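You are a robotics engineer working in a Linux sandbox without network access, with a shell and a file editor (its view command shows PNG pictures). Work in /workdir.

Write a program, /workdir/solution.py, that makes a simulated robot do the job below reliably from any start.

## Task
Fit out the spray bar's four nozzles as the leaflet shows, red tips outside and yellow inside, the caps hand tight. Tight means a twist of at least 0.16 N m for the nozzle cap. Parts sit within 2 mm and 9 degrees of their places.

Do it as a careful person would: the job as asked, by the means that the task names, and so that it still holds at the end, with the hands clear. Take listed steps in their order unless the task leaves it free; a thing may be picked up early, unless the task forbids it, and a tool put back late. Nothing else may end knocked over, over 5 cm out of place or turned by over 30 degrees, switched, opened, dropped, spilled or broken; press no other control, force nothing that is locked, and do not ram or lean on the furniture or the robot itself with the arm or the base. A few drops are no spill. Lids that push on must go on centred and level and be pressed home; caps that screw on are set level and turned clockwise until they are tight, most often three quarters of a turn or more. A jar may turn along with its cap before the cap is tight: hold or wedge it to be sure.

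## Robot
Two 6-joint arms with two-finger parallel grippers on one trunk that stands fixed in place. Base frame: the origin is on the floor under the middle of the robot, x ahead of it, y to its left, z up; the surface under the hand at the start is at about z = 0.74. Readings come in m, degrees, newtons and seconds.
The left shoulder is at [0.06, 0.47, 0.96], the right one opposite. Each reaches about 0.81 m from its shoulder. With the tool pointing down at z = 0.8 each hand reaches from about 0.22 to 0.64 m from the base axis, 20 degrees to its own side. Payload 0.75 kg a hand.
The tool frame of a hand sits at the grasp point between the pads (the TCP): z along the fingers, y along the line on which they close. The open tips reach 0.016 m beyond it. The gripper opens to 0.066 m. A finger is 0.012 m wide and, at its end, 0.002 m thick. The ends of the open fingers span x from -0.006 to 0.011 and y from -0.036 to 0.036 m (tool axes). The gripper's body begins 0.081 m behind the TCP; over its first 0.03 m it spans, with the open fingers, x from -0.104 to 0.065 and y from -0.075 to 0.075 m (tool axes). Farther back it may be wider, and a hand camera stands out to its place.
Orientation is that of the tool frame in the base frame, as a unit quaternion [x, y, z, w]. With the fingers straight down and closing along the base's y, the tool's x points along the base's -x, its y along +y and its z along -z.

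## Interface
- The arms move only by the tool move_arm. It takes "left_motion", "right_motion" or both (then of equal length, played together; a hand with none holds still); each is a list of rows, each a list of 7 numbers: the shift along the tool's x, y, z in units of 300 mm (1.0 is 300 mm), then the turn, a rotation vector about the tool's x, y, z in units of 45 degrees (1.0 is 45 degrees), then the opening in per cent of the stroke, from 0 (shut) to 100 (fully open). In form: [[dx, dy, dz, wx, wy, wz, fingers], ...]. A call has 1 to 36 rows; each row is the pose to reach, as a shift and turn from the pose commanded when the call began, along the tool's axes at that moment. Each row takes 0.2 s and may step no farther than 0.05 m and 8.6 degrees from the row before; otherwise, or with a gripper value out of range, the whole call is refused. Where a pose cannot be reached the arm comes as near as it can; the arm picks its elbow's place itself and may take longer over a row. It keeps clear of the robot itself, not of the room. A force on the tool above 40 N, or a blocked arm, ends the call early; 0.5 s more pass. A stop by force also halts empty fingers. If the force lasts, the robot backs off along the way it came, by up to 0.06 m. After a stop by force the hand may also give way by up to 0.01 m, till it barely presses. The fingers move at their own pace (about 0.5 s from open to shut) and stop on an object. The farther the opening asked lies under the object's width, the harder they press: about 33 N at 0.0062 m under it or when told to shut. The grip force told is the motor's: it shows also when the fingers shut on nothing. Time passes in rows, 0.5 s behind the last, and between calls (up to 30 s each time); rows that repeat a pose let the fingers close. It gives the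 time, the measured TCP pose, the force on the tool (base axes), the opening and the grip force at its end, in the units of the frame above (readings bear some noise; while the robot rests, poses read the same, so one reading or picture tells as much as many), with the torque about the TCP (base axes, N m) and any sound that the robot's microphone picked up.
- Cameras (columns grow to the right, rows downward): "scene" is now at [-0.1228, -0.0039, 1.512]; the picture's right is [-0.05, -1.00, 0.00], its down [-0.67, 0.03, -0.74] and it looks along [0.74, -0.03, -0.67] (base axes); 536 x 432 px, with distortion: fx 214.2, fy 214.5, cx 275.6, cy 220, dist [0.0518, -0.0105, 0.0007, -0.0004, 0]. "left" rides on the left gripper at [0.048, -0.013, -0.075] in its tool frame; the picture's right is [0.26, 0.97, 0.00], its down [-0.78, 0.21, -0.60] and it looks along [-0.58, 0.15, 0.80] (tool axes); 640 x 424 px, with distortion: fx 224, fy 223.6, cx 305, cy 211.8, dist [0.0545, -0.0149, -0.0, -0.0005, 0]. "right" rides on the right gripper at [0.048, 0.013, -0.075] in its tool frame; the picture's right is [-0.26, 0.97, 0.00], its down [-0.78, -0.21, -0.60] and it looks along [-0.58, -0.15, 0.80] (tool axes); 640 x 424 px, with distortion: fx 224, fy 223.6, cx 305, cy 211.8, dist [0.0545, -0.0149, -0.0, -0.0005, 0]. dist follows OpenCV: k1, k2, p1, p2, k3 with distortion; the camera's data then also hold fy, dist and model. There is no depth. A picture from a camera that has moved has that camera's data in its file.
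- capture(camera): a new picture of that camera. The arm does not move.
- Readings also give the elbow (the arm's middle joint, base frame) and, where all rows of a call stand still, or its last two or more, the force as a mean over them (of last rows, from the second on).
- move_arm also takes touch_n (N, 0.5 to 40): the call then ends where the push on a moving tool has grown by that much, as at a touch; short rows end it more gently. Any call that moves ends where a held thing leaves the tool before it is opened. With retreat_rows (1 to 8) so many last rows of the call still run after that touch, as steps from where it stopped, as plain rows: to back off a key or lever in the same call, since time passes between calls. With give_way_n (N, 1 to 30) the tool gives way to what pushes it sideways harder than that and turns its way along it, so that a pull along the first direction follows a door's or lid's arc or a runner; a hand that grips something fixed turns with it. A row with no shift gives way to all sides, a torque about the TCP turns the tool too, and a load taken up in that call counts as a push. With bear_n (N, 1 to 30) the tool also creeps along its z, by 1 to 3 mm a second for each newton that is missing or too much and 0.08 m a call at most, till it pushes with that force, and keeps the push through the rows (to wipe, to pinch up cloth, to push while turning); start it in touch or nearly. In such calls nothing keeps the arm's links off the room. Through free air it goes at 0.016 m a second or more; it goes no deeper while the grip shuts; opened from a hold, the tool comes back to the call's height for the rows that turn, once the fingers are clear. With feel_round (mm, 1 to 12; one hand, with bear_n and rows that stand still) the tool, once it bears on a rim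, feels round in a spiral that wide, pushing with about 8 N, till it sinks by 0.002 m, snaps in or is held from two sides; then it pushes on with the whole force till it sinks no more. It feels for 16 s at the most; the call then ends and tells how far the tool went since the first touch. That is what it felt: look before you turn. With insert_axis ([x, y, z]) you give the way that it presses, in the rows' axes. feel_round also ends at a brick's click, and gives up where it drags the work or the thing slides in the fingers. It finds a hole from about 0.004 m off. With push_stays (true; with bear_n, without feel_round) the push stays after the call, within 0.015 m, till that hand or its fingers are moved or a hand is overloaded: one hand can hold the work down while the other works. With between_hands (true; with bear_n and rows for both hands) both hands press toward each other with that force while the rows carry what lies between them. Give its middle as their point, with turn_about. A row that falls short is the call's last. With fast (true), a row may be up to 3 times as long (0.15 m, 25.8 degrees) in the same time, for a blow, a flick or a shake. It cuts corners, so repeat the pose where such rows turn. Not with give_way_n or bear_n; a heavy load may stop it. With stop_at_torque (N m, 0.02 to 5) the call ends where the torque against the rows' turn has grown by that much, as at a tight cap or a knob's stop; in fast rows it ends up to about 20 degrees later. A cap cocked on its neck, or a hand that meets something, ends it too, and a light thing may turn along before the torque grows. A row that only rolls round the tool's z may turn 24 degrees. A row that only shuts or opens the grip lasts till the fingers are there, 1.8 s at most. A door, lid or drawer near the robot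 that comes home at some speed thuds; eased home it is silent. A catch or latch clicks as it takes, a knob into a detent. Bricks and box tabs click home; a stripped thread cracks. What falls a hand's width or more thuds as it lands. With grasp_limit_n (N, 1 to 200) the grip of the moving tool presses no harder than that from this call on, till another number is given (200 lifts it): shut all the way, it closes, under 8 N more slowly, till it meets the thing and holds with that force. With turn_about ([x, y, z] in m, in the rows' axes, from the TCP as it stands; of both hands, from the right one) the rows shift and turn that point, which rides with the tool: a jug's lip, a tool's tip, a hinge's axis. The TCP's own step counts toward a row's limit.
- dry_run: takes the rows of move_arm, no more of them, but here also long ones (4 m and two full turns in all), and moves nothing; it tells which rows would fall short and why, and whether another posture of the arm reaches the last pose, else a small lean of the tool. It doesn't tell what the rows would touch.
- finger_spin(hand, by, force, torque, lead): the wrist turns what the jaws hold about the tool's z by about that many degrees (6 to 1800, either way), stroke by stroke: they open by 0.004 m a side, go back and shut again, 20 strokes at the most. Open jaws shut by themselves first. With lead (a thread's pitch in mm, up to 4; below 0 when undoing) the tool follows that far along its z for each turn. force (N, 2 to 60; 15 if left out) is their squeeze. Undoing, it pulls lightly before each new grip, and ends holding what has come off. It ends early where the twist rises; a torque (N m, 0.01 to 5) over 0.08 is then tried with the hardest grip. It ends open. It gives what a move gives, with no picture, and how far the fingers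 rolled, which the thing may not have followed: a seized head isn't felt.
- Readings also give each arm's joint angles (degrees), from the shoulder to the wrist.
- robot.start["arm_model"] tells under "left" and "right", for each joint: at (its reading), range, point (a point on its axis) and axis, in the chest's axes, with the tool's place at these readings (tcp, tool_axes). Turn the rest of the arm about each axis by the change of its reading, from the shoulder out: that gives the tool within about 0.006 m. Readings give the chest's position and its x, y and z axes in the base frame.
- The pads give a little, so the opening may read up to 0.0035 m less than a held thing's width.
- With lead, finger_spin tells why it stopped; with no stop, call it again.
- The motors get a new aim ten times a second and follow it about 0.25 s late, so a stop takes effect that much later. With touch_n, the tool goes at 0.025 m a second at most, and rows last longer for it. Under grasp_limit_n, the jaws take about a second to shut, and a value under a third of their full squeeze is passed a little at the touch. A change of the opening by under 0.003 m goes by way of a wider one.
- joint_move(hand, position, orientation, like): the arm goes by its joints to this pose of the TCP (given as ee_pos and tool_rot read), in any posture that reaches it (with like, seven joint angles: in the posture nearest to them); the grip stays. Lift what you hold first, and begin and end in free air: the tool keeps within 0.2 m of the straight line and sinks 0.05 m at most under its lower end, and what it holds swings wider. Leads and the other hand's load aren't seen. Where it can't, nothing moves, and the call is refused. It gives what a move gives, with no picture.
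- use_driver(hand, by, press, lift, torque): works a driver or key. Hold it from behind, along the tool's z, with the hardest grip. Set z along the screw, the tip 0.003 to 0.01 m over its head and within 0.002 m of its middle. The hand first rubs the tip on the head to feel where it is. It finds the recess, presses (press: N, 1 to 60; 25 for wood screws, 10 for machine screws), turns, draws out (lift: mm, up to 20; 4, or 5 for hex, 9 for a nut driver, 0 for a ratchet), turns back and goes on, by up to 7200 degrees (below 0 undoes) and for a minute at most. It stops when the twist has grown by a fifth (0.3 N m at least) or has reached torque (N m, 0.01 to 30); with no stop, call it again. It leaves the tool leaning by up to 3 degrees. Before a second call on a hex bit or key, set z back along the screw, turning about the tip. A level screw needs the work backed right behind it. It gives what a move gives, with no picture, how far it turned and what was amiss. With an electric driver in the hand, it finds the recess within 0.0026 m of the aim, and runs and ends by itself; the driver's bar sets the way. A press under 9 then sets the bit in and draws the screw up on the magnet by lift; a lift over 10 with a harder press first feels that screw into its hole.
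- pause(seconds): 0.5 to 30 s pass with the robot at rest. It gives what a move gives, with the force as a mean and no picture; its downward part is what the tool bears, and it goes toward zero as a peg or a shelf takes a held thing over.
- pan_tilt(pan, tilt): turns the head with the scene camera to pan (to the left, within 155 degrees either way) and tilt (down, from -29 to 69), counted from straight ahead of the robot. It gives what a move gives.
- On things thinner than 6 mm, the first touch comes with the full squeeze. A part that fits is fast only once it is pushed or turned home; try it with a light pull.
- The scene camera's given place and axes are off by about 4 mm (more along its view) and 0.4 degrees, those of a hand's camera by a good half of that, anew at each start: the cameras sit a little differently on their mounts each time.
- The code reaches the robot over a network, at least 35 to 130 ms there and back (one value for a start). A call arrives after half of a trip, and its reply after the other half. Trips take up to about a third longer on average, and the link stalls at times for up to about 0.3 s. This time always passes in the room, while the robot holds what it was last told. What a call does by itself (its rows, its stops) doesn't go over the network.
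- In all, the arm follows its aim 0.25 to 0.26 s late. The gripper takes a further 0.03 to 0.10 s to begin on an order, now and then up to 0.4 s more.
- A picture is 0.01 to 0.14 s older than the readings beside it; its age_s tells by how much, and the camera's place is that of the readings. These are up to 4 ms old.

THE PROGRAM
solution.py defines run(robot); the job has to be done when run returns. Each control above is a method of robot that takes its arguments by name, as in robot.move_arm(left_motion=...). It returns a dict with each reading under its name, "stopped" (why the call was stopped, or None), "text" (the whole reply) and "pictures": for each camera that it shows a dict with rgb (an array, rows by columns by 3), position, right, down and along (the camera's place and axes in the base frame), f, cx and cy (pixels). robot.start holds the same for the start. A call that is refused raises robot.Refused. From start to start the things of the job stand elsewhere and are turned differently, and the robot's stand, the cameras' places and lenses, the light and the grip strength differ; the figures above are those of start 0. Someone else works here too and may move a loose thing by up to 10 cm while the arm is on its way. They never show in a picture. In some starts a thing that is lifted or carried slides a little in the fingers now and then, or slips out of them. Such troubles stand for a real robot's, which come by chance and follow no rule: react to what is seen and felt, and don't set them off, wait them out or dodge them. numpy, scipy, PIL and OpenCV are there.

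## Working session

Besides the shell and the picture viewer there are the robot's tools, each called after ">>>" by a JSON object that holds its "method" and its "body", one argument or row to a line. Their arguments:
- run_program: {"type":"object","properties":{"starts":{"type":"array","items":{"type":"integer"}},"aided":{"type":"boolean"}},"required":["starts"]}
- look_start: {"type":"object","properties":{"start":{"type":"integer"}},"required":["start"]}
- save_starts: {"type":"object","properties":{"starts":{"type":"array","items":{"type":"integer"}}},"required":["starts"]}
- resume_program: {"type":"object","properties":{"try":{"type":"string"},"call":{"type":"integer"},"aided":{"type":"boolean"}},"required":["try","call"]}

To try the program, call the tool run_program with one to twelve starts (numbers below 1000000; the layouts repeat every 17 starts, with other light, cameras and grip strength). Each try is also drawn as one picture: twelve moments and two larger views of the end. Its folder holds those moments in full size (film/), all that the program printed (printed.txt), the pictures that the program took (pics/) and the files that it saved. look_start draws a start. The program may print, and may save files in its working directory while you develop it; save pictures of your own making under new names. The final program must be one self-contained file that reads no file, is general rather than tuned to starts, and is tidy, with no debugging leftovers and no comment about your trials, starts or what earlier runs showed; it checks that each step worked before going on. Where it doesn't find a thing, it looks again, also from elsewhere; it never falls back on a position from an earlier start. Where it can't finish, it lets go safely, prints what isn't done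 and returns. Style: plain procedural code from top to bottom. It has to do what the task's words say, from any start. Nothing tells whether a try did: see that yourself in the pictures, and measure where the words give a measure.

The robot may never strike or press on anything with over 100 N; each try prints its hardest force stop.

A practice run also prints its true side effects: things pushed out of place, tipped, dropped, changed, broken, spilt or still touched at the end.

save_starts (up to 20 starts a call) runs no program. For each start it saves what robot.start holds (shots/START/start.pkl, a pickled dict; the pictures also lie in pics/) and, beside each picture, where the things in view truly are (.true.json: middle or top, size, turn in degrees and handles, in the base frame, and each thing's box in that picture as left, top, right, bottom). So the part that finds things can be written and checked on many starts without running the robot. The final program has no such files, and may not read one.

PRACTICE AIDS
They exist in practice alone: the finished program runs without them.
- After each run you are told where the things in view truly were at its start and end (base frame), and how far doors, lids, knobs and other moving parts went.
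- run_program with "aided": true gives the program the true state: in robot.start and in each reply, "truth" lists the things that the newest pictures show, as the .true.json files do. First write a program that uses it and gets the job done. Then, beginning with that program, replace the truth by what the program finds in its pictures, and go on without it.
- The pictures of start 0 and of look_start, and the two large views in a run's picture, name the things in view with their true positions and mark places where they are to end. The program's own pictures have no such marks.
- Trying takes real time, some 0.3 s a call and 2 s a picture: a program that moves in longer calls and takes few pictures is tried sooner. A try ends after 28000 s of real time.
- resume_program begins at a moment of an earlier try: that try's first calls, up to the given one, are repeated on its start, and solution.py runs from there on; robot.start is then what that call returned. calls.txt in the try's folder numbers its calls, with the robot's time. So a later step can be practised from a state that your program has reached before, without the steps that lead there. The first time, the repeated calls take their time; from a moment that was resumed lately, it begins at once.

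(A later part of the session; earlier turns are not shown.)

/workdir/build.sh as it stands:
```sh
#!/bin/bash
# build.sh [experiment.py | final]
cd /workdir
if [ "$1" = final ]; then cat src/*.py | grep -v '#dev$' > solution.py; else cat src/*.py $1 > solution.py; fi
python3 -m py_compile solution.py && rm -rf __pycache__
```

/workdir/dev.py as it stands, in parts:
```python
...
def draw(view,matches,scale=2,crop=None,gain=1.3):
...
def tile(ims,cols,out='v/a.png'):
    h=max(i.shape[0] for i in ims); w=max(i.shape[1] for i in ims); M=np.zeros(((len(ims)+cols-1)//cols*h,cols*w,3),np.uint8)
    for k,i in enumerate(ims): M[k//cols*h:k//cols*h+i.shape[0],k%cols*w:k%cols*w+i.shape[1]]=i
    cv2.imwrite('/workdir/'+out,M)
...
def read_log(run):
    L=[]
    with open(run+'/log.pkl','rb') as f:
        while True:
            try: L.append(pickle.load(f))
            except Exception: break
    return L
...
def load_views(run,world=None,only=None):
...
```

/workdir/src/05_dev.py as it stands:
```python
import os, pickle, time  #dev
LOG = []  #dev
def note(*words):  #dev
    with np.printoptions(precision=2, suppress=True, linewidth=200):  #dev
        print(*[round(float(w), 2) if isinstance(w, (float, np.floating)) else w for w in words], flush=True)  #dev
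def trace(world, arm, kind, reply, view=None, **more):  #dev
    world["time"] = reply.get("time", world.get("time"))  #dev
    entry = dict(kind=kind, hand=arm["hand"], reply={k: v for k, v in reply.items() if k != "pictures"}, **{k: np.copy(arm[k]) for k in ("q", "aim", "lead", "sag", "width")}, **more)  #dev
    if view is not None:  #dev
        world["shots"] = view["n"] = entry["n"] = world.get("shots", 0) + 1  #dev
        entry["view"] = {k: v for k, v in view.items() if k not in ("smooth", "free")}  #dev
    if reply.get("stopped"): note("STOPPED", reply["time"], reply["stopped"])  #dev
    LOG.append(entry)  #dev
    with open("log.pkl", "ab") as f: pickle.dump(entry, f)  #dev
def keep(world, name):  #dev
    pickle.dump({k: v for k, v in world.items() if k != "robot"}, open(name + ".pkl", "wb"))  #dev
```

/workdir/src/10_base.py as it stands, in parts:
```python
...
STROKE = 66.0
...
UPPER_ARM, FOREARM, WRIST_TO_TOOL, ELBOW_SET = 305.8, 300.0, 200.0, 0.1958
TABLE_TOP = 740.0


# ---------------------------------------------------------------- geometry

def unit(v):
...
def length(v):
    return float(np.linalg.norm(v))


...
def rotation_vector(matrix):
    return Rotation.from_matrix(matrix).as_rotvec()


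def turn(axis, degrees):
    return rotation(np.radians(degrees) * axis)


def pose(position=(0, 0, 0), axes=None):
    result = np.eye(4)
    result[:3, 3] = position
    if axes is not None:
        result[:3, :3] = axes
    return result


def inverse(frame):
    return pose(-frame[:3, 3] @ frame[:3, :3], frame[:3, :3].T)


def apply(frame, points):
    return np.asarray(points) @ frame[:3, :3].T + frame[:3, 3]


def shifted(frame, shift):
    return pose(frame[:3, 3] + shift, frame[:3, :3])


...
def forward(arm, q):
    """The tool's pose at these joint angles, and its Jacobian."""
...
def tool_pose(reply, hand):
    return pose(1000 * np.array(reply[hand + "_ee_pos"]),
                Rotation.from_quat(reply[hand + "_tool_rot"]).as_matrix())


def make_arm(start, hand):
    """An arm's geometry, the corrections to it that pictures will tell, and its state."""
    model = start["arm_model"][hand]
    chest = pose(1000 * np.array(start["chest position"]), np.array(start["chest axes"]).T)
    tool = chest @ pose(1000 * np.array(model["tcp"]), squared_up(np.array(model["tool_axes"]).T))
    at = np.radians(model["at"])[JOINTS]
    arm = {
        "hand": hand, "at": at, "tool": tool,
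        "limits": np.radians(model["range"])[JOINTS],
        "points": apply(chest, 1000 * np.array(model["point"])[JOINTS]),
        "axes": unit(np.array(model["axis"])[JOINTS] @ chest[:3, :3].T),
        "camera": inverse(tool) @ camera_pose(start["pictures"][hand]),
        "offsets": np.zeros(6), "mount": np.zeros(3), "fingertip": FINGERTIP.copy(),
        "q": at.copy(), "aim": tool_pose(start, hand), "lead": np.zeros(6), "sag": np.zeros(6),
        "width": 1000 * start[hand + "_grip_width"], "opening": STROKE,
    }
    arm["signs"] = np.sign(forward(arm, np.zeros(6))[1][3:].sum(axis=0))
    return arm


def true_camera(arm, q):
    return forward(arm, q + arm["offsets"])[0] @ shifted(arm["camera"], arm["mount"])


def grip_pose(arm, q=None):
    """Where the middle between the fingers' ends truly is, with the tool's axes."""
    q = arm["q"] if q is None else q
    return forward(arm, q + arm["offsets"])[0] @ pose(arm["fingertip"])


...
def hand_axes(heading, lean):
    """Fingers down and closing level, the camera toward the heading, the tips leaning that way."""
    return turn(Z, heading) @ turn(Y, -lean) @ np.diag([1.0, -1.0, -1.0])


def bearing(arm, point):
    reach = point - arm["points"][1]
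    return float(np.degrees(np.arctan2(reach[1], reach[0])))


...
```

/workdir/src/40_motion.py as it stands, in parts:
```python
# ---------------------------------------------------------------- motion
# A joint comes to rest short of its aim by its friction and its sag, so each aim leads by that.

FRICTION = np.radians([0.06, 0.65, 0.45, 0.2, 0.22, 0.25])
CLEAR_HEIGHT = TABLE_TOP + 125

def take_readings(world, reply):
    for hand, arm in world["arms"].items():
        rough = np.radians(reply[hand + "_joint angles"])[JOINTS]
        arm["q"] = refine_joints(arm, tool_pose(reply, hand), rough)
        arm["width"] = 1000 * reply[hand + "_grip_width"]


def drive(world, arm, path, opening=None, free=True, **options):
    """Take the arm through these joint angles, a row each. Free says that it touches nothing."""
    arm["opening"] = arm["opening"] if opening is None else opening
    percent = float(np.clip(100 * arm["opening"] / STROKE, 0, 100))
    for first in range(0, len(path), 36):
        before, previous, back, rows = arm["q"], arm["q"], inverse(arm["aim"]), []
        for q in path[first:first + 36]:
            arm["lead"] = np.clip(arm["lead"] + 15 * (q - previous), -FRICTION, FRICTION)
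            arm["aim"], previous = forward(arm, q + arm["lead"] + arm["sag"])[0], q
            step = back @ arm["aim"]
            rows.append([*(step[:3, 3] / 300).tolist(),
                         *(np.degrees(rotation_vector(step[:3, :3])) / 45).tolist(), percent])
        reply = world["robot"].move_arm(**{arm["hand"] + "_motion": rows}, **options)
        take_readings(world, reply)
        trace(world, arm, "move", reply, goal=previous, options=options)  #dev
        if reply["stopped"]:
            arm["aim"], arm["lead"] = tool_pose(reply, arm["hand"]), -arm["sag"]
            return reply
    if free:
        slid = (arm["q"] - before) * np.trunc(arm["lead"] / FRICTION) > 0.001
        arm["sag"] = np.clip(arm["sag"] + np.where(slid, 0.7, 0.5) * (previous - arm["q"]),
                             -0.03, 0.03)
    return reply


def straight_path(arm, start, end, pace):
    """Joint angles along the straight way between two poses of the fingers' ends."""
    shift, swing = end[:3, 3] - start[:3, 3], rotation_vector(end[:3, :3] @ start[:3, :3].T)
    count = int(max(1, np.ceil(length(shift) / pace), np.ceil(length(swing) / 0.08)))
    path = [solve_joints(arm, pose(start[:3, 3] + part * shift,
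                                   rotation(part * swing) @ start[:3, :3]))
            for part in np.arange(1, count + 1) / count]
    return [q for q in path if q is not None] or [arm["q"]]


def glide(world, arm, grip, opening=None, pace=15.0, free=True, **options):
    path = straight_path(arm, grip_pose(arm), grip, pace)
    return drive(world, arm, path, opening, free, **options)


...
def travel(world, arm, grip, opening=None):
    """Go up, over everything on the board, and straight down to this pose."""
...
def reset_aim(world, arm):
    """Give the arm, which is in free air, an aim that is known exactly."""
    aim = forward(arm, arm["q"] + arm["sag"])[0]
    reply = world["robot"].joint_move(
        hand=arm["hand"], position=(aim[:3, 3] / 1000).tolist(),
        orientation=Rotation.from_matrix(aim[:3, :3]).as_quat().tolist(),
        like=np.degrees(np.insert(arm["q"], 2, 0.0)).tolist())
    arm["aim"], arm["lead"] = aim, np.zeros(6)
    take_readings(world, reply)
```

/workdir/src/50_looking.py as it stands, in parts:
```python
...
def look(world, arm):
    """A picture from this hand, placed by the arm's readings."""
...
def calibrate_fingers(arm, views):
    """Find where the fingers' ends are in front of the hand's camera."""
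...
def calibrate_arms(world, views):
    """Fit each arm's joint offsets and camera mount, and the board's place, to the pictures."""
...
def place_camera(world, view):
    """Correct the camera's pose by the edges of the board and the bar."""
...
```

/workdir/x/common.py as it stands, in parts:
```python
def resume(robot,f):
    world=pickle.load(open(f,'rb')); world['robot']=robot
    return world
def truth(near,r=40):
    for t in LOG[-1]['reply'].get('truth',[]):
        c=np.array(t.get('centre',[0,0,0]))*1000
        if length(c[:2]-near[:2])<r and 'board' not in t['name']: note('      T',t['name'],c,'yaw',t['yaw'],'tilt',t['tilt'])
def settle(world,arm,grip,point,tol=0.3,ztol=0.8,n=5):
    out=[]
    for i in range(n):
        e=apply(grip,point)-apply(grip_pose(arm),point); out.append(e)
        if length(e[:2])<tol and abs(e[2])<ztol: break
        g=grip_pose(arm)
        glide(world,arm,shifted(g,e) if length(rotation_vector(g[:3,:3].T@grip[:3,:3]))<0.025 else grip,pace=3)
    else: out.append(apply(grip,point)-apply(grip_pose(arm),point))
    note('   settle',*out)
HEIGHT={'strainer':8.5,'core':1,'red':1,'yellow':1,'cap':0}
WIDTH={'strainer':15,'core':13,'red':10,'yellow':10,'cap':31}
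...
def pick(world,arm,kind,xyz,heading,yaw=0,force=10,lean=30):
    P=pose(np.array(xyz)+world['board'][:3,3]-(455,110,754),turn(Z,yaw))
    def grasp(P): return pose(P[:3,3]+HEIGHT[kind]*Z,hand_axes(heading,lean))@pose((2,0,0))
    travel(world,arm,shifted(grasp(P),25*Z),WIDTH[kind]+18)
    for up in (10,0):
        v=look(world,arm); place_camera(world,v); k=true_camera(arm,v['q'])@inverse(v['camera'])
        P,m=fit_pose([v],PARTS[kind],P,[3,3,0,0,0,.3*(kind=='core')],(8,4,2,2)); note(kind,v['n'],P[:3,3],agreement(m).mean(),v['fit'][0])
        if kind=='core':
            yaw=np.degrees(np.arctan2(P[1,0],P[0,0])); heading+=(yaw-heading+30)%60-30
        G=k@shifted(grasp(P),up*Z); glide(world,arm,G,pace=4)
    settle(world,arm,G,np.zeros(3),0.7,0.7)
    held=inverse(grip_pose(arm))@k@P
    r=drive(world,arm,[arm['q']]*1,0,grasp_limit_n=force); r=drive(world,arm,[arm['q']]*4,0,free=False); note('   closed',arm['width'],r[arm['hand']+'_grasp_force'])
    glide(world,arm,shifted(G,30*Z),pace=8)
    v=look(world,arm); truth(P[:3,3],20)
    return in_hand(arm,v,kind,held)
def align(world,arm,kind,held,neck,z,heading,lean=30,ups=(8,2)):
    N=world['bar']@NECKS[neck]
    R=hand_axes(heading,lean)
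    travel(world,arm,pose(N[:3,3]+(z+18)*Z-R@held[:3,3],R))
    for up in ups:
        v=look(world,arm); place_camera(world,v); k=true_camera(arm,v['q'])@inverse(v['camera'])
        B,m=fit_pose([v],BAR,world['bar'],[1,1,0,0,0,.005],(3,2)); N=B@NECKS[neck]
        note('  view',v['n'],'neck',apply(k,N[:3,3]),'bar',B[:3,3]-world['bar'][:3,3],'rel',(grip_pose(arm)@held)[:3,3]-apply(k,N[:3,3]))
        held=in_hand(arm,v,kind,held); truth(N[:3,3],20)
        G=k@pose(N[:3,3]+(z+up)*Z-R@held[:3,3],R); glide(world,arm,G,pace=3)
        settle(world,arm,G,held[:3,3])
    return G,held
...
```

>>> {"method": "resume_program", "body": {
  "try": "010_start0",
  "call": 63
}}

```text
start 0: the program ran to its end; ended at 191 s after 62 calls; force stops 0; side effects: none; picture: runs/013_start0/film.png
truly, at the start (base frame, m): nozzle strainer middle [0.416, 0.444, 0.752], turned -18.0 degrees; swirl core middle [0.458, 0.193, 0.758], turned 150.0 degrees; red spray tip middle [0.397, -0.113, 0.761], turned -97.0 degrees; nozzle strainer middle [0.42, 0.11, 0.766], turned 74.0 degrees; swirl core middle [0.49, 0.435, 0.747], turned -2.0 degrees; yellow spray tip middle [0.297, -0.193, 0.748], turned 110.0 degrees; nozzle strainer middle [0.329, 0.267, 0.766], turned -161.0 degrees; swirl core middle [0.494, 0.381, 0.758], turned 179.0 degrees; yellow spray tip middle [0.325, -0.128, 0.761], turned -101.0 degrees; nozzle strainer middle [0.285, 0.319, 0.752], turned 78.0 degrees; red spray tip middle [0.49, 0.13, 0.761], turned 161.0 degrees; nozzle cap middle [0.494, -0.171, 0.763], turned 151.0 degrees; nozzle cap middle [0.374, 0.235, 0.763], turned 128.0 degrees; nozzle cap middle [0.494, -0.106, 0.763], turned 25.0 degrees; nozzle cap middle [0.356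, -0.239, 0.749], turned 157.0 degrees; blue spray tip middle [0.44, -0.134, 0.761], turned -90.0 degrees
truly, at the end (base frame, m): nozzle strainer middle [0.416, 0.444, 0.752], turned -18.0 degrees; swirl core middle [0.458, 0.193, 0.758], turned 150.0 degrees; red spray tip middle [0.397, -0.113, 0.761], turned -97.0 degrees; swirl core middle [0.49, 0.435, 0.747], turned -2.0 degrees; yellow spray tip middle [0.297, -0.193, 0.748], turned 110.0 degrees; nozzle strainer middle [0.329, 0.267, 0.766], turned -161.0 degrees; nozzle strainer middle [0.285, 0.319, 0.752], turned 78.0 degrees; red spray tip middle [0.49, 0.13, 0.761], turned 161.0 degrees; nozzle cap middle [0.494, -0.171, 0.763], turned 151.0 degrees; nozzle cap middle [0.374, 0.235, 0.763], turned 128.0 degrees; nozzle cap middle [0.494, -0.106, 0.763], turned 25.0 degrees; nozzle cap middle [0.356, -0.239, 0.749], turned 157.0 degrees; spray bar pipe middle [0.545, 0.11, 0.781], turned -90.0 degrees; spray bar board middle [0.455, 0.11, 0.752], turned -90.0 degrees; spray bar leaflet middle [0.758, 0.113, 0.873], turned -98.0 degrees; service kit box left front ear middle [0.376, -0.48, 0.741], turned to -0.0 degrees (shut 90.0, open 0.0)
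truly, parts that move: service kit box left front ear turns from 90 (shut) to 0 (open) degrees: -0 at the start, -0 to -0 on the way, -0 at the end; service kit box inner wall turns from 90 (shut) to 0 (open) degrees: -0 at the start, -0 to -0 on the way, -0 at the end; service kit box wall top turns from 90 (shut) to 0 (open) degrees: -0 at the start, -0 to -0 on the way, -0 at the end
all [ 0.16  0.36  0.78  0.35  0.34  0.2  -6.25 -1.19 -8.75] [0.1  0.07 0.16 0.12 0.23 0.11 0.43 0.56 0.27]
twist1 [ 0.18  0.85  0.07 -0.53  0.26  0.68 -2.26 -0.15 -8.44] [0.05 0.04 0.11 0.17 0.15 0.31 0.38 0.37 0.61]
twist4 [  0.18   1.02   0.08  -0.12   0.13   0.29  -2.55  -1.08 -10.34] [0.04 0.02 0.12 0.13 0.16 0.2  0.39 0.28 0.42]
twist-4 [-0.15  0.36  0.83  0.2  -0.24 -0.04 -4.77  1.27 -8.37] [0.06 0.08 0.15 0.19 0.22 0.29 0.28 0.4  0.33]
[-0.19  0.18  1.22  0.12 -0.56 -0.08 -5.64  1.41 -8.55]
[-0.24  0.29  0.94  0.39 -0.34 -0.46 -5.09  1.66 -8.35]
[-0.26  0.17  1.15  0.24 -0.52 -0.26 -5.4   1.94 -8.15]
[-0.13  0.22  0.99  0.13 -0.19  0.01 -5.5   1.38 -7.95]
[-0.19  0.26  1.07  0.02 -0.43  0.04 -5.2   1.83 -8.45]
[-0.09  0.33  0.97  0.17 -0.3  -0.19 -5.24  0.83 -8.75]
[-0.2   0.29  0.96  0.13 -0.2  -0.01 -5.37  2.08 -8.35]
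[-0.2   0.3   0.9   0.3  -0.08 -0.23 -5.54  1.96 -8.35]
[-0.24  0.33  0.74  0.54 -0.21 -0.73 -4.53  1.56 -7.85]
[-0.14  0.33  0.81  0.33 -0.05 -0.35 -5.22  1.33 -8.15]
[-0.15  0.21  1.09  0.22 -0.19 -0.4  -5.97  1.54 -8.35]
[-0.13  0.43  0.65  0.47  0.02 -0.46 -4.85  0.97 -8.35]
[ 0.11  0.79 -0.07  0.18  0.61  0.17 -3.06 -0.22 -7.75]
[  0.29   1.13   0.06  -0.07   0.33   0.49  -3.34  -1.75 -11.25]
[  0.19   1.46   0.21   0.05   0.14   0.29  -4.38  -1.13 -15.25]
[  0.25   1.65   0.38  -0.21  -0.1    0.6   -4.87  -1.47 -17.65]
[  0.37   1.9    0.34  -0.47   0.17   0.81  -5.76  -1.59 -19.75]
[  0.23   1.86   0.38  -0.07   0.02   0.27  -5.84  -1.29 -19.95]
[  0.29   1.71   0.73  -0.26  -0.38   0.78  -6.28  -2.07 -20.05]
[  0.31   1.95   0.2   -0.15   0.4    0.32  -6.09  -1.46 -20.05]
[  0.29   1.83   0.51  -0.61  -0.2    0.75  -5.57  -1.34 -19.75]
[  0.25   1.81   0.34  -0.22   0.04   0.53  -5.57  -1.34 -19.15]
[  0.3    2.    -0.08  -0.03   0.76   0.21  -5.76  -1.23 -19.45]
[  0.37   1.82   0.33  -0.59   0.12   0.79  -5.59  -1.84 -19.05]
```

```bash
cd /workdir && python3 - <<'E'
s=open('src/10_base.py').read()
s=s.replace('''"lead": np.zeros(6), "sag": np.zeros(6),''','''"way": np.zeros(6), "lags": LAGS.copy(),''')
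s=s.replace('''TABLE_TOP = 740.0
''','''TABLE_TOP = 740.0

# A joint's aim less its angle, once it has turned down (first row) or up: friction and sag.
LAGS = np.radians([[-0.15, -1.5, -0.95, -0.25, -0.25, -0.3], [0.15, -0.25, -0.2, 0.25, 0.25, 0.3]])
''')
open('src/10_base.py','w').write(s)
s=open('src/05_dev.py').read().replace('"lead", "sag"','"way", "lags"'); open('src/05_dev.py','w').write(s)
s=open('src/40_motion.py').read()
a=s.index('# A joint comes'); b=s.index('CLEAR_HEIGHT')
s=s[:a]+'\n'+s[b:]
a=s.index('def drive'); b=s.index('def straight_path')
s=s[:a]+'''def send(world, arm, aims, opening, **options):
    """Command these tool poses, a row each."""
    arm["opening"] = arm["opening"] if opening is None else float(np.clip(opening, 0, STROKE))
    rows = [[*(step[:3, 3] / 300).round(8).tolist(),
             *(np.degrees(rotation_vector(step[:3, :3])) / 45).round(8).tolist(),
             100 * arm["opening"] / STROKE] for step in inverse(arm["aim"]) @ np.array(aims)]
    reply = world["robot"].move_arm(**{arm["hand"] + "_motion": rows}, **options)
    take_readings(world, reply)
    arm["aim"] = tool_pose(reply, arm["hand"]) if reply["stopped"] else aims[-1]
    trace(world, arm, "move", reply, options=options)  #dev
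    return reply


def set_fingers(world, arm, opening, rows=3, **options):
    return send(world, arm, [arm["aim"]] * rows, opening, **options)


def drive(world, arm, path, opening=None, learn=0.6, **options):
    """Take the arm through these joint angles, each aim leading by the joint's lag.

    The lags learn from where the arm ends, which is only of use while it touches nothing.
    """
    for first in range(0, len(path), 36):
        previous, aims = arm["q"], []
        for q in path[first:first + 36]:
            arm["way"] = np.clip(0.7 * arm["way"] + 1500 * (q - previous), -1, 1)
            shares = np.array([1 - arm["way"], 1 + arm["way"]]) / 2
            aims.append(forward(arm, q + (shares * arm["lags"]).sum(axis=0))[0])
            previous = q
        reply = send(world, arm, aims, opening, **options)
        LOG[-1]["goal"] = previous  #dev
        if reply["stopped"]:
            break
        lags = arm["lags"] + learn * (shares > 0.9) * (previous - arm["q"]) * [0.5, 1, 1, 0.3, 0.3, 0.3]
        arm["lags"] = np.clip(lags, LAGS - 0.017, LAGS + 0.017)
    return reply


def steered(arm, point, shift):
    """Joint angles that shift a point of the hand a little, by the shoulder and the wrist alone."""
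    tool, jacobian = forward(arm, arm["q"] + arm["offsets"])
    lever = apply(grip_pose(arm), point) - tool[:3, 3]
    rows = np.vstack([jacobian[:3] + np.cross(jacobian[3:].T, lever).T, jacobian[5]])
    q = arm["q"].copy()
    q[[1, 3, 4, 5]] += np.linalg.solve(rows[:, [1, 3, 4, 5]], np.r_[shift, 0.0])
    return q


'''+s[b:]
s=s.replace('''pace=15.0, free=True, **options):
    path = straight_path(arm, grip_pose(arm), grip, pace)
    return drive(world, arm, path, opening, free, **options)''','''pace=15.0, **options):
    return drive(world, arm, straight_path(arm, grip_pose(arm), grip, pace), opening, **options)''')
s=s.replace('''arm["q"] + arm["sag"]''','''arm["q"] + arm["lags"].mean(axis=0)''').replace('''arm["aim"], arm["lead"] = aim''','''arm["aim"], arm["way"] = aim''')
open('src/40_motion.py','w').write(s)

s=open('x/common.py').read()
s=s.replace("world['robot']=robot\n","world['robot']=robot\n    for a in world['arms'].values(): a.setdefault('way',np.zeros(6)); a.setdefault('lags',LAGS.copy())\n")
a=s.index('def settle'); b=s.index('HEIGHT=')
s=s[:a]+'''def settle(world,arm,grip,point,tol=0.5,ztol=0.8,n=6):
    out=[]
    for i in range(n):
        e=apply(grip,point)-apply(grip_pose(arm),point); out.append(e.round(1))
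        if length(e[:2])<tol and -ztol<e[2]<2*ztol: break
        q=steered(arm,point,e)
        if e[2]<2*ztol: q[1]=max(q[1],arm['q'][1])
        drive(world,arm,list(np.linspace(arm['q'],q,2+int(length(e)/3))[1:]))
    else: out.append((apply(grip,point)-apply(grip_pose(arm),point)).round(1))
    note('   settle',*out)
'''+s[b:]
s=s.replace("G=k@shifted(grasp(P),up*Z); glide(world,arm,G,pace=4)","G=k@shifted(grasp(P),up*Z)\n        if up: glide(world,arm,G,pace=4)")
s=s.replace("; glide(world,arm,G,pace=3)\n        settle","\n        settle")
open('x/common.py','w').write(s)
E
cat > x/e5.py <<'E'
def run(robot):
    world=resume(robot,'/workdir/runs/010_start0/w1b.pkl'); arm=world['arms']['left']
    for kind,xyz,hd,yaw,z,dz,tilt in (('strainer',(420,110,766),-10,0,12,18.5,0),('core',(494,381,758),30,179,4,3.5,8),('red',(490,130,761.5),0,0,7.5,6,8)):
        held=pick(world,arm,kind,xyz,hd,yaw)
        G,held=align(world,arm,kind,held,1,z,-5,30-tilt,ups=(6,3))
        G=shifted(G,-3*Z); p=held[:3,3]; e=apply(G,p)-apply(grip_pose(arm),p); H=turn(Z,-5)
        way=[(-1.2,0,2),(-1.2,0,1),(-1.2,0,0),(-1.2,0,-.7),(-.5,0,-1),(0,0,-1.3),(.5,.5,-1.5),(1,-.5,-1.8),(1.5,1,-2),(1.5,-1,-2.5),(1,0,-3),(.5,0,-dz),(0,0,-dz-.1)] if tilt else [(0,0,-d) for d in np.linspace(0,dz,10)]
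        drive(world,arm,[steered(arm,p,e+H@w) for w in way],learn=0); note('   down',apply(grip_pose(arm),p)-apply(G,p))
        v=look(world,arm); truth(G[:3,3],20)
        set_fingers(world,arm,WIDTH[kind]+12)
        glide(world,arm,shifted(G,10*Z),40,pace=5)
        v=look(world,arm); truth(G[:3,3],20); note('end view',v['n'])
    travel(world,arm,shifted(G,60*Z))
    keep(world,'w2')
E
cat > recal.py <<'E'
from dev import *
run=sys.argv[1]; w=pickle.load(open(run+'/w1.pkl','rb')); w0=pickle.load(open(run+'/w0.pkl','rb'))
L=read_log(run); Q={e['n']:p['q'] for p,e in zip(L,L[1:]) if e['kind']=='look'}
V=load_views(run)
w['board']=w0['board']
for v in V: v['q']=Q[v['n']]
for h,a in w['arms'].items():
    a['offsets']=np.zeros(6); a['mount']=np.zeros(3); calibrate_fingers(a,[v for v in V if v['hand']==h])
calibrate_arms(w,V)
for v in V: v["camera"]=true_camera(w["arms"][v["hand"]],v["q"]); place_camera(w, v)
note(np.std([v['fit'][0] for v in V],axis=0))
pickle.dump(w,open(run+'/w1b.pkl','wb'))
E
python3 recal.py runs/010_start0; ./build.sh "x/common.py x/e5.py"
```

```text
fingers left [ 0.99  0.93 -2.62] 0.91
fingers right [ 0.33 -2.28  4.5 ] 0.93
calibration [  0.68   0.41   0.23  -2.     1.05   4.15   0.28  -0.98   0.37   0.67  -0.31   0.11  -1.57   1.45  -2.16  -2.23   2.12  -1.81 -10.83  -1.36   0.09] 0.67
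[0.34 0.4  0.3  0.07 0.07 0.06]
```

>>> {"method": "resume_program", "body": {
  "try": "010_start0",
  "call": 63,
  "aided": true
}}

```text
start 0: the program ran to its end; ended at 198 s after 79 calls; force stops 0; side effects: none; picture: runs/014_start0/film.png
truly, at the start (base frame, m): nozzle strainer middle [0.416, 0.444, 0.752], turned -18.0 degrees; swirl core middle [0.458, 0.193, 0.758], turned 150.0 degrees; red spray tip middle [0.397, -0.113, 0.761], turned -97.0 degrees; nozzle strainer middle [0.42, 0.11, 0.766], turned 74.0 degrees; swirl core middle [0.49, 0.435, 0.747], turned -2.0 degrees; yellow spray tip middle [0.297, -0.193, 0.748], turned 110.0 degrees; nozzle strainer middle [0.329, 0.267, 0.766], turned -161.0 degrees; swirl core middle [0.494, 0.381, 0.758], turned 179.0 degrees; yellow spray tip middle [0.325, -0.128, 0.761], turned -101.0 degrees; nozzle strainer middle [0.285, 0.319, 0.752], turned 78.0 degrees; red spray tip middle [0.49, 0.13, 0.761], turned 161.0 degrees; nozzle cap middle [0.494, -0.171, 0.763], turned 151.0 degrees; nozzle cap middle [0.374, 0.235, 0.763], turned 128.0 degrees; nozzle cap middle [0.494, -0.106, 0.763], turned 25.0 degrees; nozzle cap middle [0.356, -0.239, 0.749], turned 157.0 degrees; blue spray tip middle [0.44, -0.134, 0.761], turned -90.0 degrees
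truly, at the end (base frame, m): swirl core middle [0.458, 0.193, 0.758], turned 150.0 degrees; red spray tip middle [0.397, -0.113, 0.761], turned -97.0 degrees; yellow spray tip middle [0.297, -0.193, 0.748], turned 110.0 degrees; nozzle strainer middle [0.329, 0.267, 0.766], turned -161.0 degrees; nozzle strainer middle [0.285, 0.319, 0.752], turned 78.0 degrees; swirl core middle [0.289, 0.234, 0.744], turned 106.0 degrees; red spray tip middle [0.53, 0.155, 0.811], turned 154.0 degrees; nozzle cap middle [0.494, -0.171, 0.763], turned 151.0 degrees; nozzle cap middle [0.374, 0.235, 0.763], turned 128.0 degrees; nozzle cap middle [0.494, -0.106, 0.763], turned 25.0 degrees; nozzle cap middle [0.356, -0.239, 0.749], turned 157.0 degrees; spray bar pipe middle [0.545, 0.11, 0.781], turned -90.0 degrees; spray bar board middle [0.455, 0.11, 0.752], turned -90.0 degrees; spray bar leaflet middle [0.758, 0.113, 0.873], turned -98.0 degrees; service kit box left front ear middle [0.376, -0.48, 0.741], turned to -0.0 degrees (shut 90.0, open 0.0); service kit box inner wall middle [0.325, -0.6, 0.741], turned to -0.0 degrees (shut 90.0, open 0.0)
truly, parts that move: service kit box left front ear turns from 90 (shut) to 0 (open) degrees: -0 at the start, -0 to -0 on the way, -0 at the end; service kit box inner wall turns from 90 (shut) to 0 (open) degrees: -0 at the start, -0 to -0 on the way, -0 at the end; service kit box wall top turns from 90 (shut) to 0 (open) degrees: -0 at the start, -0 to -0 on the way, -0 at the end; service kit box front wall turns from 90 (shut) to 0 (open) degrees: -0 at the start, -0 to -0 on the way, -0 at the end
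rainer [531. 155. 804.] yaw 78.0 tilt 1
      T nozzle strainer [530. 155. 784.] yaw 85.0 tilt 0
end view 33
core 34 [488.57 382.06 758.  ] 0.98 [ 1.04  0.9   0.75  0.08 -0.22  0.01]
core 35 [487.97 382.19 758.  ] 0.95 [ 0.63  1.45 -0.14  0.13 -0.08  0.13]
   settle [-1.  -0.3 -9.5] [ 1.  -1.4  0.6] [ 0.3 -0.2  0.2]
   closed 13.9 8.3
      T swirl core [494. 381. 791.] yaw 179.0 tilt 0
   in hand [-0.43  0.15 -0.19] axis [-0.07  0.52 57.29] 0.98 17
  view 37 neck [524.7  154.87 808.88] bar [ 0.24 -0.04 -0.  ] rel [-2.77 -0.06 19.76]
   in hand [ 0.32 -0.08  0.39] axis [-0.29  1.23 57.28] 0.83 17
      T nozzle strainer [530. 155. 784.] yaw 85.0 tilt 0
      T swirl core [527. 154. 829.] yaw 168.0 tilt 8
   settle [  2.4   0.2 -10.1] [ 0.7 -0.5  1.3] [-1.1 -1.   0.6] [0.2 0.4 1.4]
  view 38 neck [524.44 154.38 809.07] bar [ 0.12 -0.48 -0.  ] rel [0.02 0.15 8.38]
   in hand [-0.95  0.08 -0.24] axis [ 1.63  0.02 57.27] 0.92 17
      T nozzle strainer [530. 155. 784.] yaw 85.0 tilt 0
      T swirl core [530. 154. 817.] yaw 168.0 tilt 8
   settle [ 1.  -0.3 -1.3] [ 0.4 -0.7  0.4] [-1.7  0.6 -0.3] [ 0.2 -1.4  0.4] [-0.8 -1.   0.3] [-0.4 -0.7  0.6] [-0.4 -0.6  0.5]
   down [ 0.13  0.55 -2.97]
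      T swirl core [531. 154. 810.] yaw 169.0 tilt 8
      T nozzle strainer [530. 155. 784.] yaw 85.0 tilt 0
      T swirl core [530. 155. 800.] yaw 169.0 tilt 0
end view 40
red 41 [484.25 131.01 761.5 ] 0.95 [ 0.42  0.23 -0.08  0.16 -0.08  0.18]
red 42 [484.21 130.92 761.5 ] 0.95 [ 0.59  0.34 -0.1   0.1  -0.06  0.15]
   settle [-0.1  0.6 -9.9] [ 0.6 -0.5  0.2] [-0.4 -0.7  0.3] [ 0.3 -0.4  0.7]
   closed 9.9 15.8
      T red spray tip [490. 130. 791.] yaw 161.0 tilt 0
   in hand [ 0.29  0.03 -0.25] axis [ 2.84  0.86 57.22] 0.94 15
  view 44 neck [524.41 155.15 808.74] bar [ 0.17 -0.03 -0.  ] rel [ 1.34  1.83 27.24]
   in hand [ 0.09 -0.   -0.14] axis [ 2.82  2.17 57.18] 0.93 16
      T red spray tip [531. 157. 836.] yaw 156.0 tilt 8
   settle [ -1.4  -1.8 -13.6] [-0.9 -1.3  0. ] [ 0.2 -0.4  0.3]
  view 45 neck [524.68 155.02 809.15] bar [ 0.17 -0.17 -0.  ] rel [-0.43  0.53 12.79]
   in hand [ 0.21  0.14 -0.05] axis [ 4.13  3.72 57.03] 0.83 16
      T swirl core [530. 155. 800.] yaw 169.0 tilt 0
      T red spray tip [529. 155. 822.] yaw 156.0 tilt 9
   settle [ 0.2 -0.6 -2.2] [-0.3  0.6 -0.1] [-0.2  0.6  0.3] [0.2 0.2 0.9]
   down [ 0.3   0.58 -5.04]
      T red spray tip [530. 155. 812.] yaw 156.0 tilt 9
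      T red spray tip [530. 155. 811.] yaw 154.0 tilt 0
end view 47
```

```bash
cd /workdir
cat > x/e8.py <<'E'
def run(robot):
    world=resume(robot,'/workdir/runs/014_start0/w2.pkl'); arm=world['arms']['left']
    HEIGHT['cap']=2
    held=pick(world,arm,'cap',(374,235,763),-75)
    G,held=align(world,arm,'cap',held,1,9,-52,30,ups=(14,12))
    G=shifted(G,-12*Z); p=held[:3,3]
    for d in (-6,-2,2,5,8,11,14,17):
        e=apply(G,p)-apply(grip_pose(arm),p)-d*Z
        r=drive(world,arm,[steered(arm,p,e*k) for k in(.5,1)],learn=0); e=apply(grip_pose(arm),p)-apply(G,p); note(d,e,r['left_wrist_force'])
        if e[2]+d>3: break
    v=look(world,arm); truth(G[:3,3],20)
    set_fingers(world,arm,45)
    v=look(world,arm); truth(G[:3,3],20)
    world['C']=apply(G,p)
    keep(world,'w3')
E
./build.sh "x/common.py x/e8.py"; tail -2 runs/014_start0/calls.txt; head -2 runs/014_start0/calls.txt
```

```text
141 196.8 s capture
142 198.2 s move_arm
1 0.8 s joint_move
2 3.0 s move_arm
```

>>> {"method": "resume_program", "body": {
  "try": "014_start0",
  "call": 142,
  "aided": true
}}

```text
start 0: the program ran to its end; ended at 239 s after 34 calls; force stops 0; side effects: none; picture: runs/015_start0/film.png
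truly, at the start (base frame, m): nozzle strainer middle [0.416, 0.444, 0.752], turned -18.0 degrees; swirl core middle [0.458, 0.193, 0.758], turned 150.0 degrees; red spray tip middle [0.397, -0.113, 0.761], turned -97.0 degrees; nozzle strainer middle [0.42, 0.11, 0.766], turned 74.0 degrees; swirl core middle [0.49, 0.435, 0.747], turned -2.0 degrees; yellow spray tip middle [0.297, -0.193, 0.748], turned 110.0 degrees; nozzle strainer middle [0.329, 0.267, 0.766], turned -161.0 degrees; swirl core middle [0.494, 0.381, 0.758], turned 179.0 degrees; yellow spray tip middle [0.325, -0.128, 0.761], turned -101.0 degrees; nozzle strainer middle [0.285, 0.319, 0.752], turned 78.0 degrees; red spray tip middle [0.49, 0.13, 0.761], turned 161.0 degrees; nozzle cap middle [0.494, -0.171, 0.763], turned 151.0 degrees; nozzle cap middle [0.374, 0.235, 0.763], turned 128.0 degrees; nozzle cap middle [0.494, -0.106, 0.763], turned 25.0 degrees; nozzle cap middle [0.356, -0.239, 0.749], turned 157.0 degrees; blue spray tip middle [0.44, -0.134, 0.761], turned -90.0 degrees
truly, at the end (base frame, m): swirl core middle [0.458, 0.193, 0.758], turned 150.0 degrees; red spray tip middle [0.397, -0.113, 0.761], turned -97.0 degrees; yellow spray tip middle [0.297, -0.193, 0.748], turned 110.0 degrees; nozzle strainer middle [0.329, 0.267, 0.766], turned -161.0 degrees; nozzle strainer middle [0.285, 0.319, 0.752], turned 78.0 degrees; red spray tip middle [0.53, 0.155, 0.811], turned 149.0 degrees; nozzle cap middle [0.494, -0.171, 0.763], turned 151.0 degrees; nozzle cap middle [0.53, 0.155, 0.808], turned 150.0 degrees; nozzle cap middle [0.494, -0.106, 0.763], turned 25.0 degrees; nozzle cap middle [0.356, -0.239, 0.749], turned 157.0 degrees; spray bar pipe middle [0.545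, 0.11, 0.781], turned -90.0 degrees; spray bar board middle [0.455, 0.11, 0.752], turned -90.0 degrees; blue spray tip middle [0.44, 0.05, 0.761], turned -90.0 degrees; spray bar leaflet middle [0.758, 0.113, 0.873], turned -98.0 degrees; service kit box left front ear middle [0.376, -0.48, 0.741], turned to -0.0 degrees (shut 90.0, open 0.0); service kit box inner wall middle [0.325, -0.6, 0.741], turned to -0.0 degrees (shut 90.0, open 0.0)
truly, parts that move: service kit box left front ear turns from 90 (shut) to 0 (open) degrees: -0 at the start, -0 to -0 on the way, -0 at the end; service kit box inner wall turns from 90 (shut) to 0 (open) degrees: -0 at the start, -0 to -0 on the way, -0 at the end; service kit box wall top turns from 90 (shut) to 0 (open) degrees: -0 at the start, -0 to -0 on the way, -0 at the end; service kit box front wall turns from 90 (shut) to 0 (open) degrees: -0 at the start, -0 to -0 on the way, -0 at the end
cap 48 [367.58 235.6  763.  ] 0.53 [ 0.51 -0.8  -0.17 -0.1  -0.13 -0.03]
cap 49 [367.79 235.37 763.  ] 0.54 [ 0.77 -0.87 -0.21 -0.08 -0.18 -0.05]
   settle [ 1.1 -0.2 -9.8] [-0.9 -0.6 -0.5] [-1.5  0.  -0.1] [-1.5 -0.1  0.1] [-0.4 -0.6  0.3] [-0.2 -0.1  0.3]
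   closed 30.0 9.4
      T nozzle cap [373. 235. 796.] yaw 128.0 tilt 0
   in hand [ 0.59 -0.26 -0.43] axis [-1.09 -0.69 57.28] 0.43 68
  view 51 neck [523.07 155.39 809.35] bar [-0.45 -0.5  -0.  ] rel [-1.27  1.78 24.37]
   in hand [-0.5   0.22 -2.05] axis [-2.4   1.32 57.23] 0.72 59
      T red spray tip [530. 155. 811.] yaw 154.0 tilt 0
      T nozzle cap [528. 157. 835.] yaw 151.0 tilt 1
   settle [ 1.5 -2.3  0.7] [-0.5 -0.6  0.1] [-0.4 -0.5  0.2] [ 0.6 -0.7  0.7] [-0.6 -0.1  0.1] [ 0.1 -0.3  0.4]
  view 52 neck [523.28 155.63 809.26] bar [-0.53 -0.35 -0.  ] rel [-0.28  0.05 22.66]
   in hand [ 0.36 -0.1  -0.29] axis [-5.44  0.87 57.03] 0.71 58
      T red spray tip [530. 155. 811.] yaw 154.0 tilt 0
      T nozzle cap [529. 155. 835.] yaw 152.0 tilt 0
   settle [ 0.2  0.3 -1.4] [-0.2 -0.2  0.3]
-6 [0.74 0.74 5.69] [-1.2, 0.6, 0.7]
-2 [0.09 0.25 1.61] [-2.7, 0.9, 2.1]
2 [ 0.5  -0.33 -1.48] [0.0, 1.2, 1.3]
5 [-0.42 -0.5  -4.98] [-3.3, 1.4, 2.4]
8 [ 0.3  -0.24 -8.58] [-2.0, 0.2, 2.7]
11 [  0.89  -0.26 -10.34] [0.1, -0.9, 1.9]
14 [  0.81  -0.47 -13.37] [-1.0, 0.8, 2.0]
17 [  1.54  -0.49 -13.53] [-4.6, 1.5, 5.5]
      T red spray tip [530. 155. 811.] yaw 149.0 tilt 0
      T nozzle cap [530. 155. 808.] yaw 150.0 tilt 0
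      T red spray tip [530. 155. 811.] yaw 149.0 tilt 0
      T nozzle cap [530. 155. 808.] yaw 150.0 tilt 0
```

```bash
cd /workdir && cat > x/e9.py <<'E'
def run(robot):
    world=resume(robot,'/workdir/runs/015_start0/w3.pkl'); arm=world['arms']['left']
    C=np.array([523.6,155.4,811.]); b=bearing(arm,C)
    F=lambda off,dz=0: pose(C+dz*Z,hand_axes(b-off,30))@pose((2,0,0))
    for stroke in range(10):
        glide(world,arm,F(11,3),45,pace=3); r=glide(world,arm,F(18),pace=3)
        note('start',apply(grip_pose(arm),(-2,0,0))-C,r['left_ft_torque'])
        r=set_fingers(world,arm,0,1,grasp_limit_n=10); 
        out=[]
        for off in (30,42,54,66,78):
            r=glide(world,arm,F(off),learn=0); out.append('%s %.2f'%((apply(grip_pose(arm),(-2,0,0))-C).round(1),r['left_ft_torque'][2]))
        note(r['left_grasp_force'],*out)
        set_fingers(world,arm,45)
        v=look(world,arm)
        LOG[-1]['reply']['truth']=[t for t in LOG[-1]['reply']['truth'] if 'cap' in t['name']]; truth(C,20)
    keep(world,'w4')
E
./build.sh "x/common.py x/e9.py"; tail -1 runs/015_start0/calls.txt; python3 - <<'E'
from dev import *
V=load_views('runs/014_start0',only=[33,39,40,46,47])+load_views('runs/015_start0',only=[49,50,52,53,54])
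ims=[]
for v in V:
    im=draw(v,[],2,(245,105,125,125)); cv2.putText(im,str(v['n']),(3,14),0,.5,(0,255,0)); ims.append(im)
tile(ims,5)
E
```

```text
176 239.0 s capture
```

>>> {"method": "resume_program", "body": {
  "try": "015_start0",
  "call": 176,
  "aided": true
}}

```text
start 0: the program ran to its end; ended at 373 s after 100 calls; force stops 0; side effects: none; picture: runs/016_start0/film.png
truly, at the start (base frame, m): nozzle strainer middle [0.416, 0.444, 0.752], turned -18.0 degrees; swirl core middle [0.458, 0.193, 0.758], turned 150.0 degrees; red spray tip middle [0.397, -0.113, 0.761], turned -97.0 degrees; nozzle strainer middle [0.42, 0.11, 0.766], turned 74.0 degrees; swirl core middle [0.49, 0.435, 0.747], turned -2.0 degrees; yellow spray tip middle [0.297, -0.193, 0.748], turned 110.0 degrees; nozzle strainer middle [0.329, 0.267, 0.766], turned -161.0 degrees; swirl core middle [0.494, 0.381, 0.758], turned 179.0 degrees; yellow spray tip middle [0.325, -0.128, 0.761], turned -101.0 degrees; nozzle strainer middle [0.285, 0.319, 0.752], turned 78.0 degrees; red spray tip middle [0.49, 0.13, 0.761], turned 161.0 degrees; nozzle cap middle [0.494, -0.171, 0.763], turned 151.0 degrees; nozzle cap middle [0.374, 0.235, 0.763], turned 128.0 degrees; nozzle cap middle [0.494, -0.106, 0.763], turned 25.0 degrees; nozzle cap middle [0.356, -0.239, 0.749], turned 157.0 degrees; blue spray tip middle [0.44, -0.134, 0.761], turned -90.0 degrees
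truly, at the end (base frame, m): red spray tip middle [0.397, -0.113, 0.761], turned -97.0 degrees; yellow spray tip middle [0.297, -0.193, 0.748], turned 110.0 degrees; nozzle strainer middle [0.329, 0.267, 0.766], turned -161.0 degrees; nozzle strainer middle [0.285, 0.319, 0.752], turned 78.0 degrees; swirl core middle [0.289, 0.234, 0.744], turned 106.0 degrees; red spray tip middle [0.53, 0.156, 0.811], turned 149.0 degrees; nozzle cap middle [0.494, -0.171, 0.763], turned 151.0 degrees; nozzle cap middle [0.53, 0.155, 0.806], turned -92.0 degrees; nozzle cap middle [0.494, -0.106, 0.763], turned 25.0 degrees; nozzle cap middle [0.356, -0.239, 0.749], turned 157.0 degrees; spray bar pipe middle [0.545, 0.11, 0.781], turned -90.0 degrees; spray bar board middle [0.455, 0.11, 0.752], turned -90.0 degrees; blue spray tip middle [0.44, 0.05, 0.761], turned -90.0 degrees; spray bar leaflet middle [0.758, 0.113, 0.873], turned -98.0 degrees; service kit box left front ear middle [0.376, -0.48, 0.741], turned to -0.0 degrees (shut 90.0, open 0.0); service kit box inner wall middle [0.325, -0.6, 0.741], turned to -0.0 degrees (shut 90.0, open 0.0)
truly, parts that move: service kit box left front ear turns from 90 (shut) to 0 (open) degrees: -0 at the start, -0 to -0 on the way, -0 at the end; service kit box inner wall turns from 90 (shut) to 0 (open) degrees: -0 at the start, -0 to -0 on the way, -0 at the end; service kit box wall top turns from 90 (shut) to 0 (open) degrees: -0 at the start, -0 to -0 on the way, -0 at the end
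start [-0.56  1.49 -1.8 ] [0.0, -0.11, 0.02]
8.9 [-0.1  1.4 -1.7] 0.07 [-0.4  1.3 -1.8] 0.05 [-0.3  1.7 -1.8] 0.12 [-0.2  1.5 -1.8] 0.10 [ 0.4  1.2 -2.1] 0.12
      T nozzle cap [530. 155. 808.] yaw 90.0 tilt 0
start [-1.23  1.06 -0.88] [0.01, -0.12, 0.01]
7.7 [ 0.2  0.6 -1. ] 0.04 [ 0.5  0.8 -1.5] 0.04 [ 0.4  0.5 -1.6] 0.12 [ 0.4  0.3 -1.5] 0.10 [ 0.3  0.5 -1.6] 0.11
      T nozzle cap [530. 155. 808.] yaw 30.0 tilt 0
start [0.57 0.57 0.19] [0.01, -0.1, 0.04]
8.4 [ 0.5 -0.3 -0.3] 0.00 [ 0.3 -0.3 -0.3] 0.06 [ 0.2 -0.6 -0.6] 0.10 [ 0.  -0.6 -0.6] 0.12 [-0.2 -0.7 -0.7] 0.08
      T nozzle cap [530. 155. 807.] yaw -30.0 tilt 0
start [ 0.65  0.26 -0.32] [0.02, -0.12, 0.04]
7.6 [-0.1 -0.1 -0.3] 0.07 [-0.2  0.  -0.5] 0.07 [ 0.  -0.2 -0.4] 0.11 [-0.3 -0.1 -0.5] 0.13 [ 0.2  0.1 -0.9] 0.11
      T nozzle cap [530. 155. 807.] yaw -90.0 tilt 0
start [0.53 0.78 0.1 ] [-0.07, -0.1, 0.06]
7.6 [ 0.5  0.7 -0.5] 0.04 [ 0.8  0.6 -0.5] 0.04 [ 0.3  0.5 -0.6] 0.11 [ 0.5  0.6 -0.8] 0.09 [ 0.6  0.2 -0.8] 0.06
      T nozzle cap [530. 155. 807.] yaw -150.0 tilt 0
start [-0.32 -0.37  0.22] [0.03, -0.11, 0.04]
8.4 [ 0.5 -0.4 -0.2] 0.05 [ 0.5 -0.9 -0.3] 0.09 [-0.  -1.  -0.3] 0.09 [-0.3 -1.1 -0.7] 0.14 [-0.1 -0.8 -0.8] 0.14
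      T nozzle cap [530. 155. 807.] yaw 150.0 tilt 0
start [ 0.51 -0.12  0.19] [-0.01, -0.12, -0.02]
8.7 [ 0.6 -1.  -0. ] 0.01 [ 0.3 -1.1 -0.3] 0.07 [-0.3 -1.3 -0.3] 0.13 [-0.8 -0.9 -0.5] 0.13 [-0.7 -1.2 -0.6] 0.09
      T nozzle cap [530. 155. 806.] yaw 89.0 tilt 0
start [ 0.14 -1.04  0.11] [0.01, -0.11, 0.07]
8.2 [ 0.4 -0.8  0. ] 0.05 [ 0.1 -1.  -0.3] 0.06 [-0.4 -1.1 -0.3] 0.15 [-0.4 -1.3 -0.6] 0.15 [-0.8 -1.2 -0.7] 0.09
      T nozzle cap [530. 155. 806.] yaw 28.0 tilt 0
start [-0.02  0.26 -0.73] [0.04, 0.06, -0.02]
8.2 [-0.1  0.4 -0.6] 0.06 [-0.1  0.1 -1.1] 0.06 [-0.3 -0.1 -1. ] 0.12 [-0.4 -0.  -1.1] 0.08 [-0.2 -0.1 -1. ] 0.10
      T nozzle cap [530. 156. 806.] yaw -32.0 tilt 0
start [ 0.84 -0.14  0.46] [0.02, -0.1, 0.04]
8.2 [ 0.2 -0.5  0.5] 0.11 [-0.3 -0.7  0.5] 0.09 [-0.3 -1.1  0.4] 0.11 [-0.5 -1.2 -0.1] 0.10 [-0.9 -0.9 -0.1] 0.11
      T nozzle cap [530. 155. 806.] yaw -92.0 tilt 0
```

View /workdir/v/a.png

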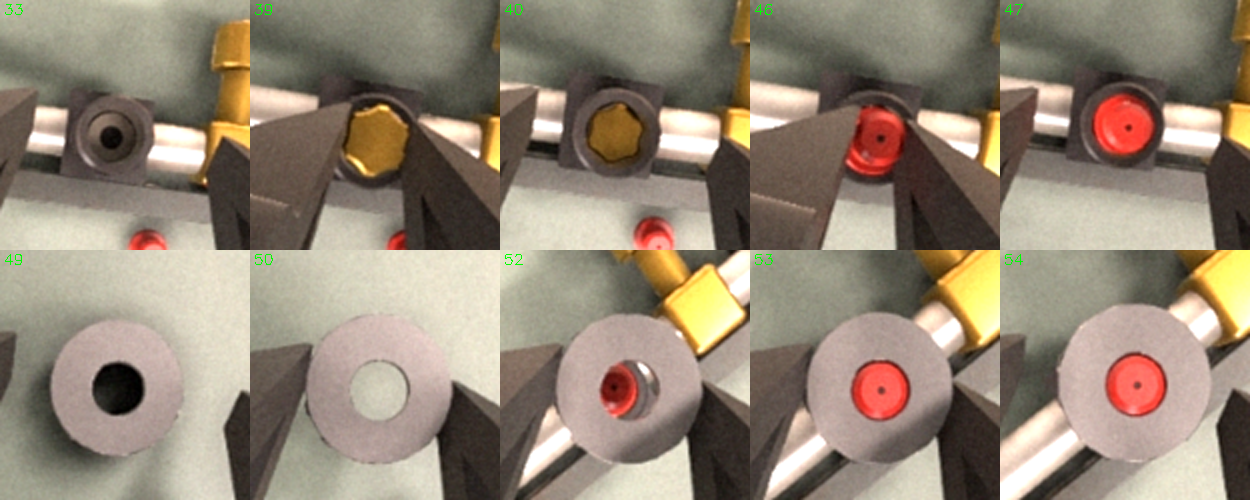

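```bash
cd /workdir && sed -i "s#015_start0/w3#016_start0/w4#; s/range(10)/range(14)/; /note('start'/d; s/'%s %.2f'%((apply(grip_pose(arm),(-2,0,0))-C).round(1),r\['left_ft_torque'\]\[2\])/'%.1f %.2f |'%(np.degrees(rotation_vector(grip_pose(arm)[:3,:3]@F(off)[:3,:3].T))[2],r['left_ft_torque'][2])/" x/e9.py && ./build.sh "x/common.py x/e9.py"
```

```text
(no output)
```

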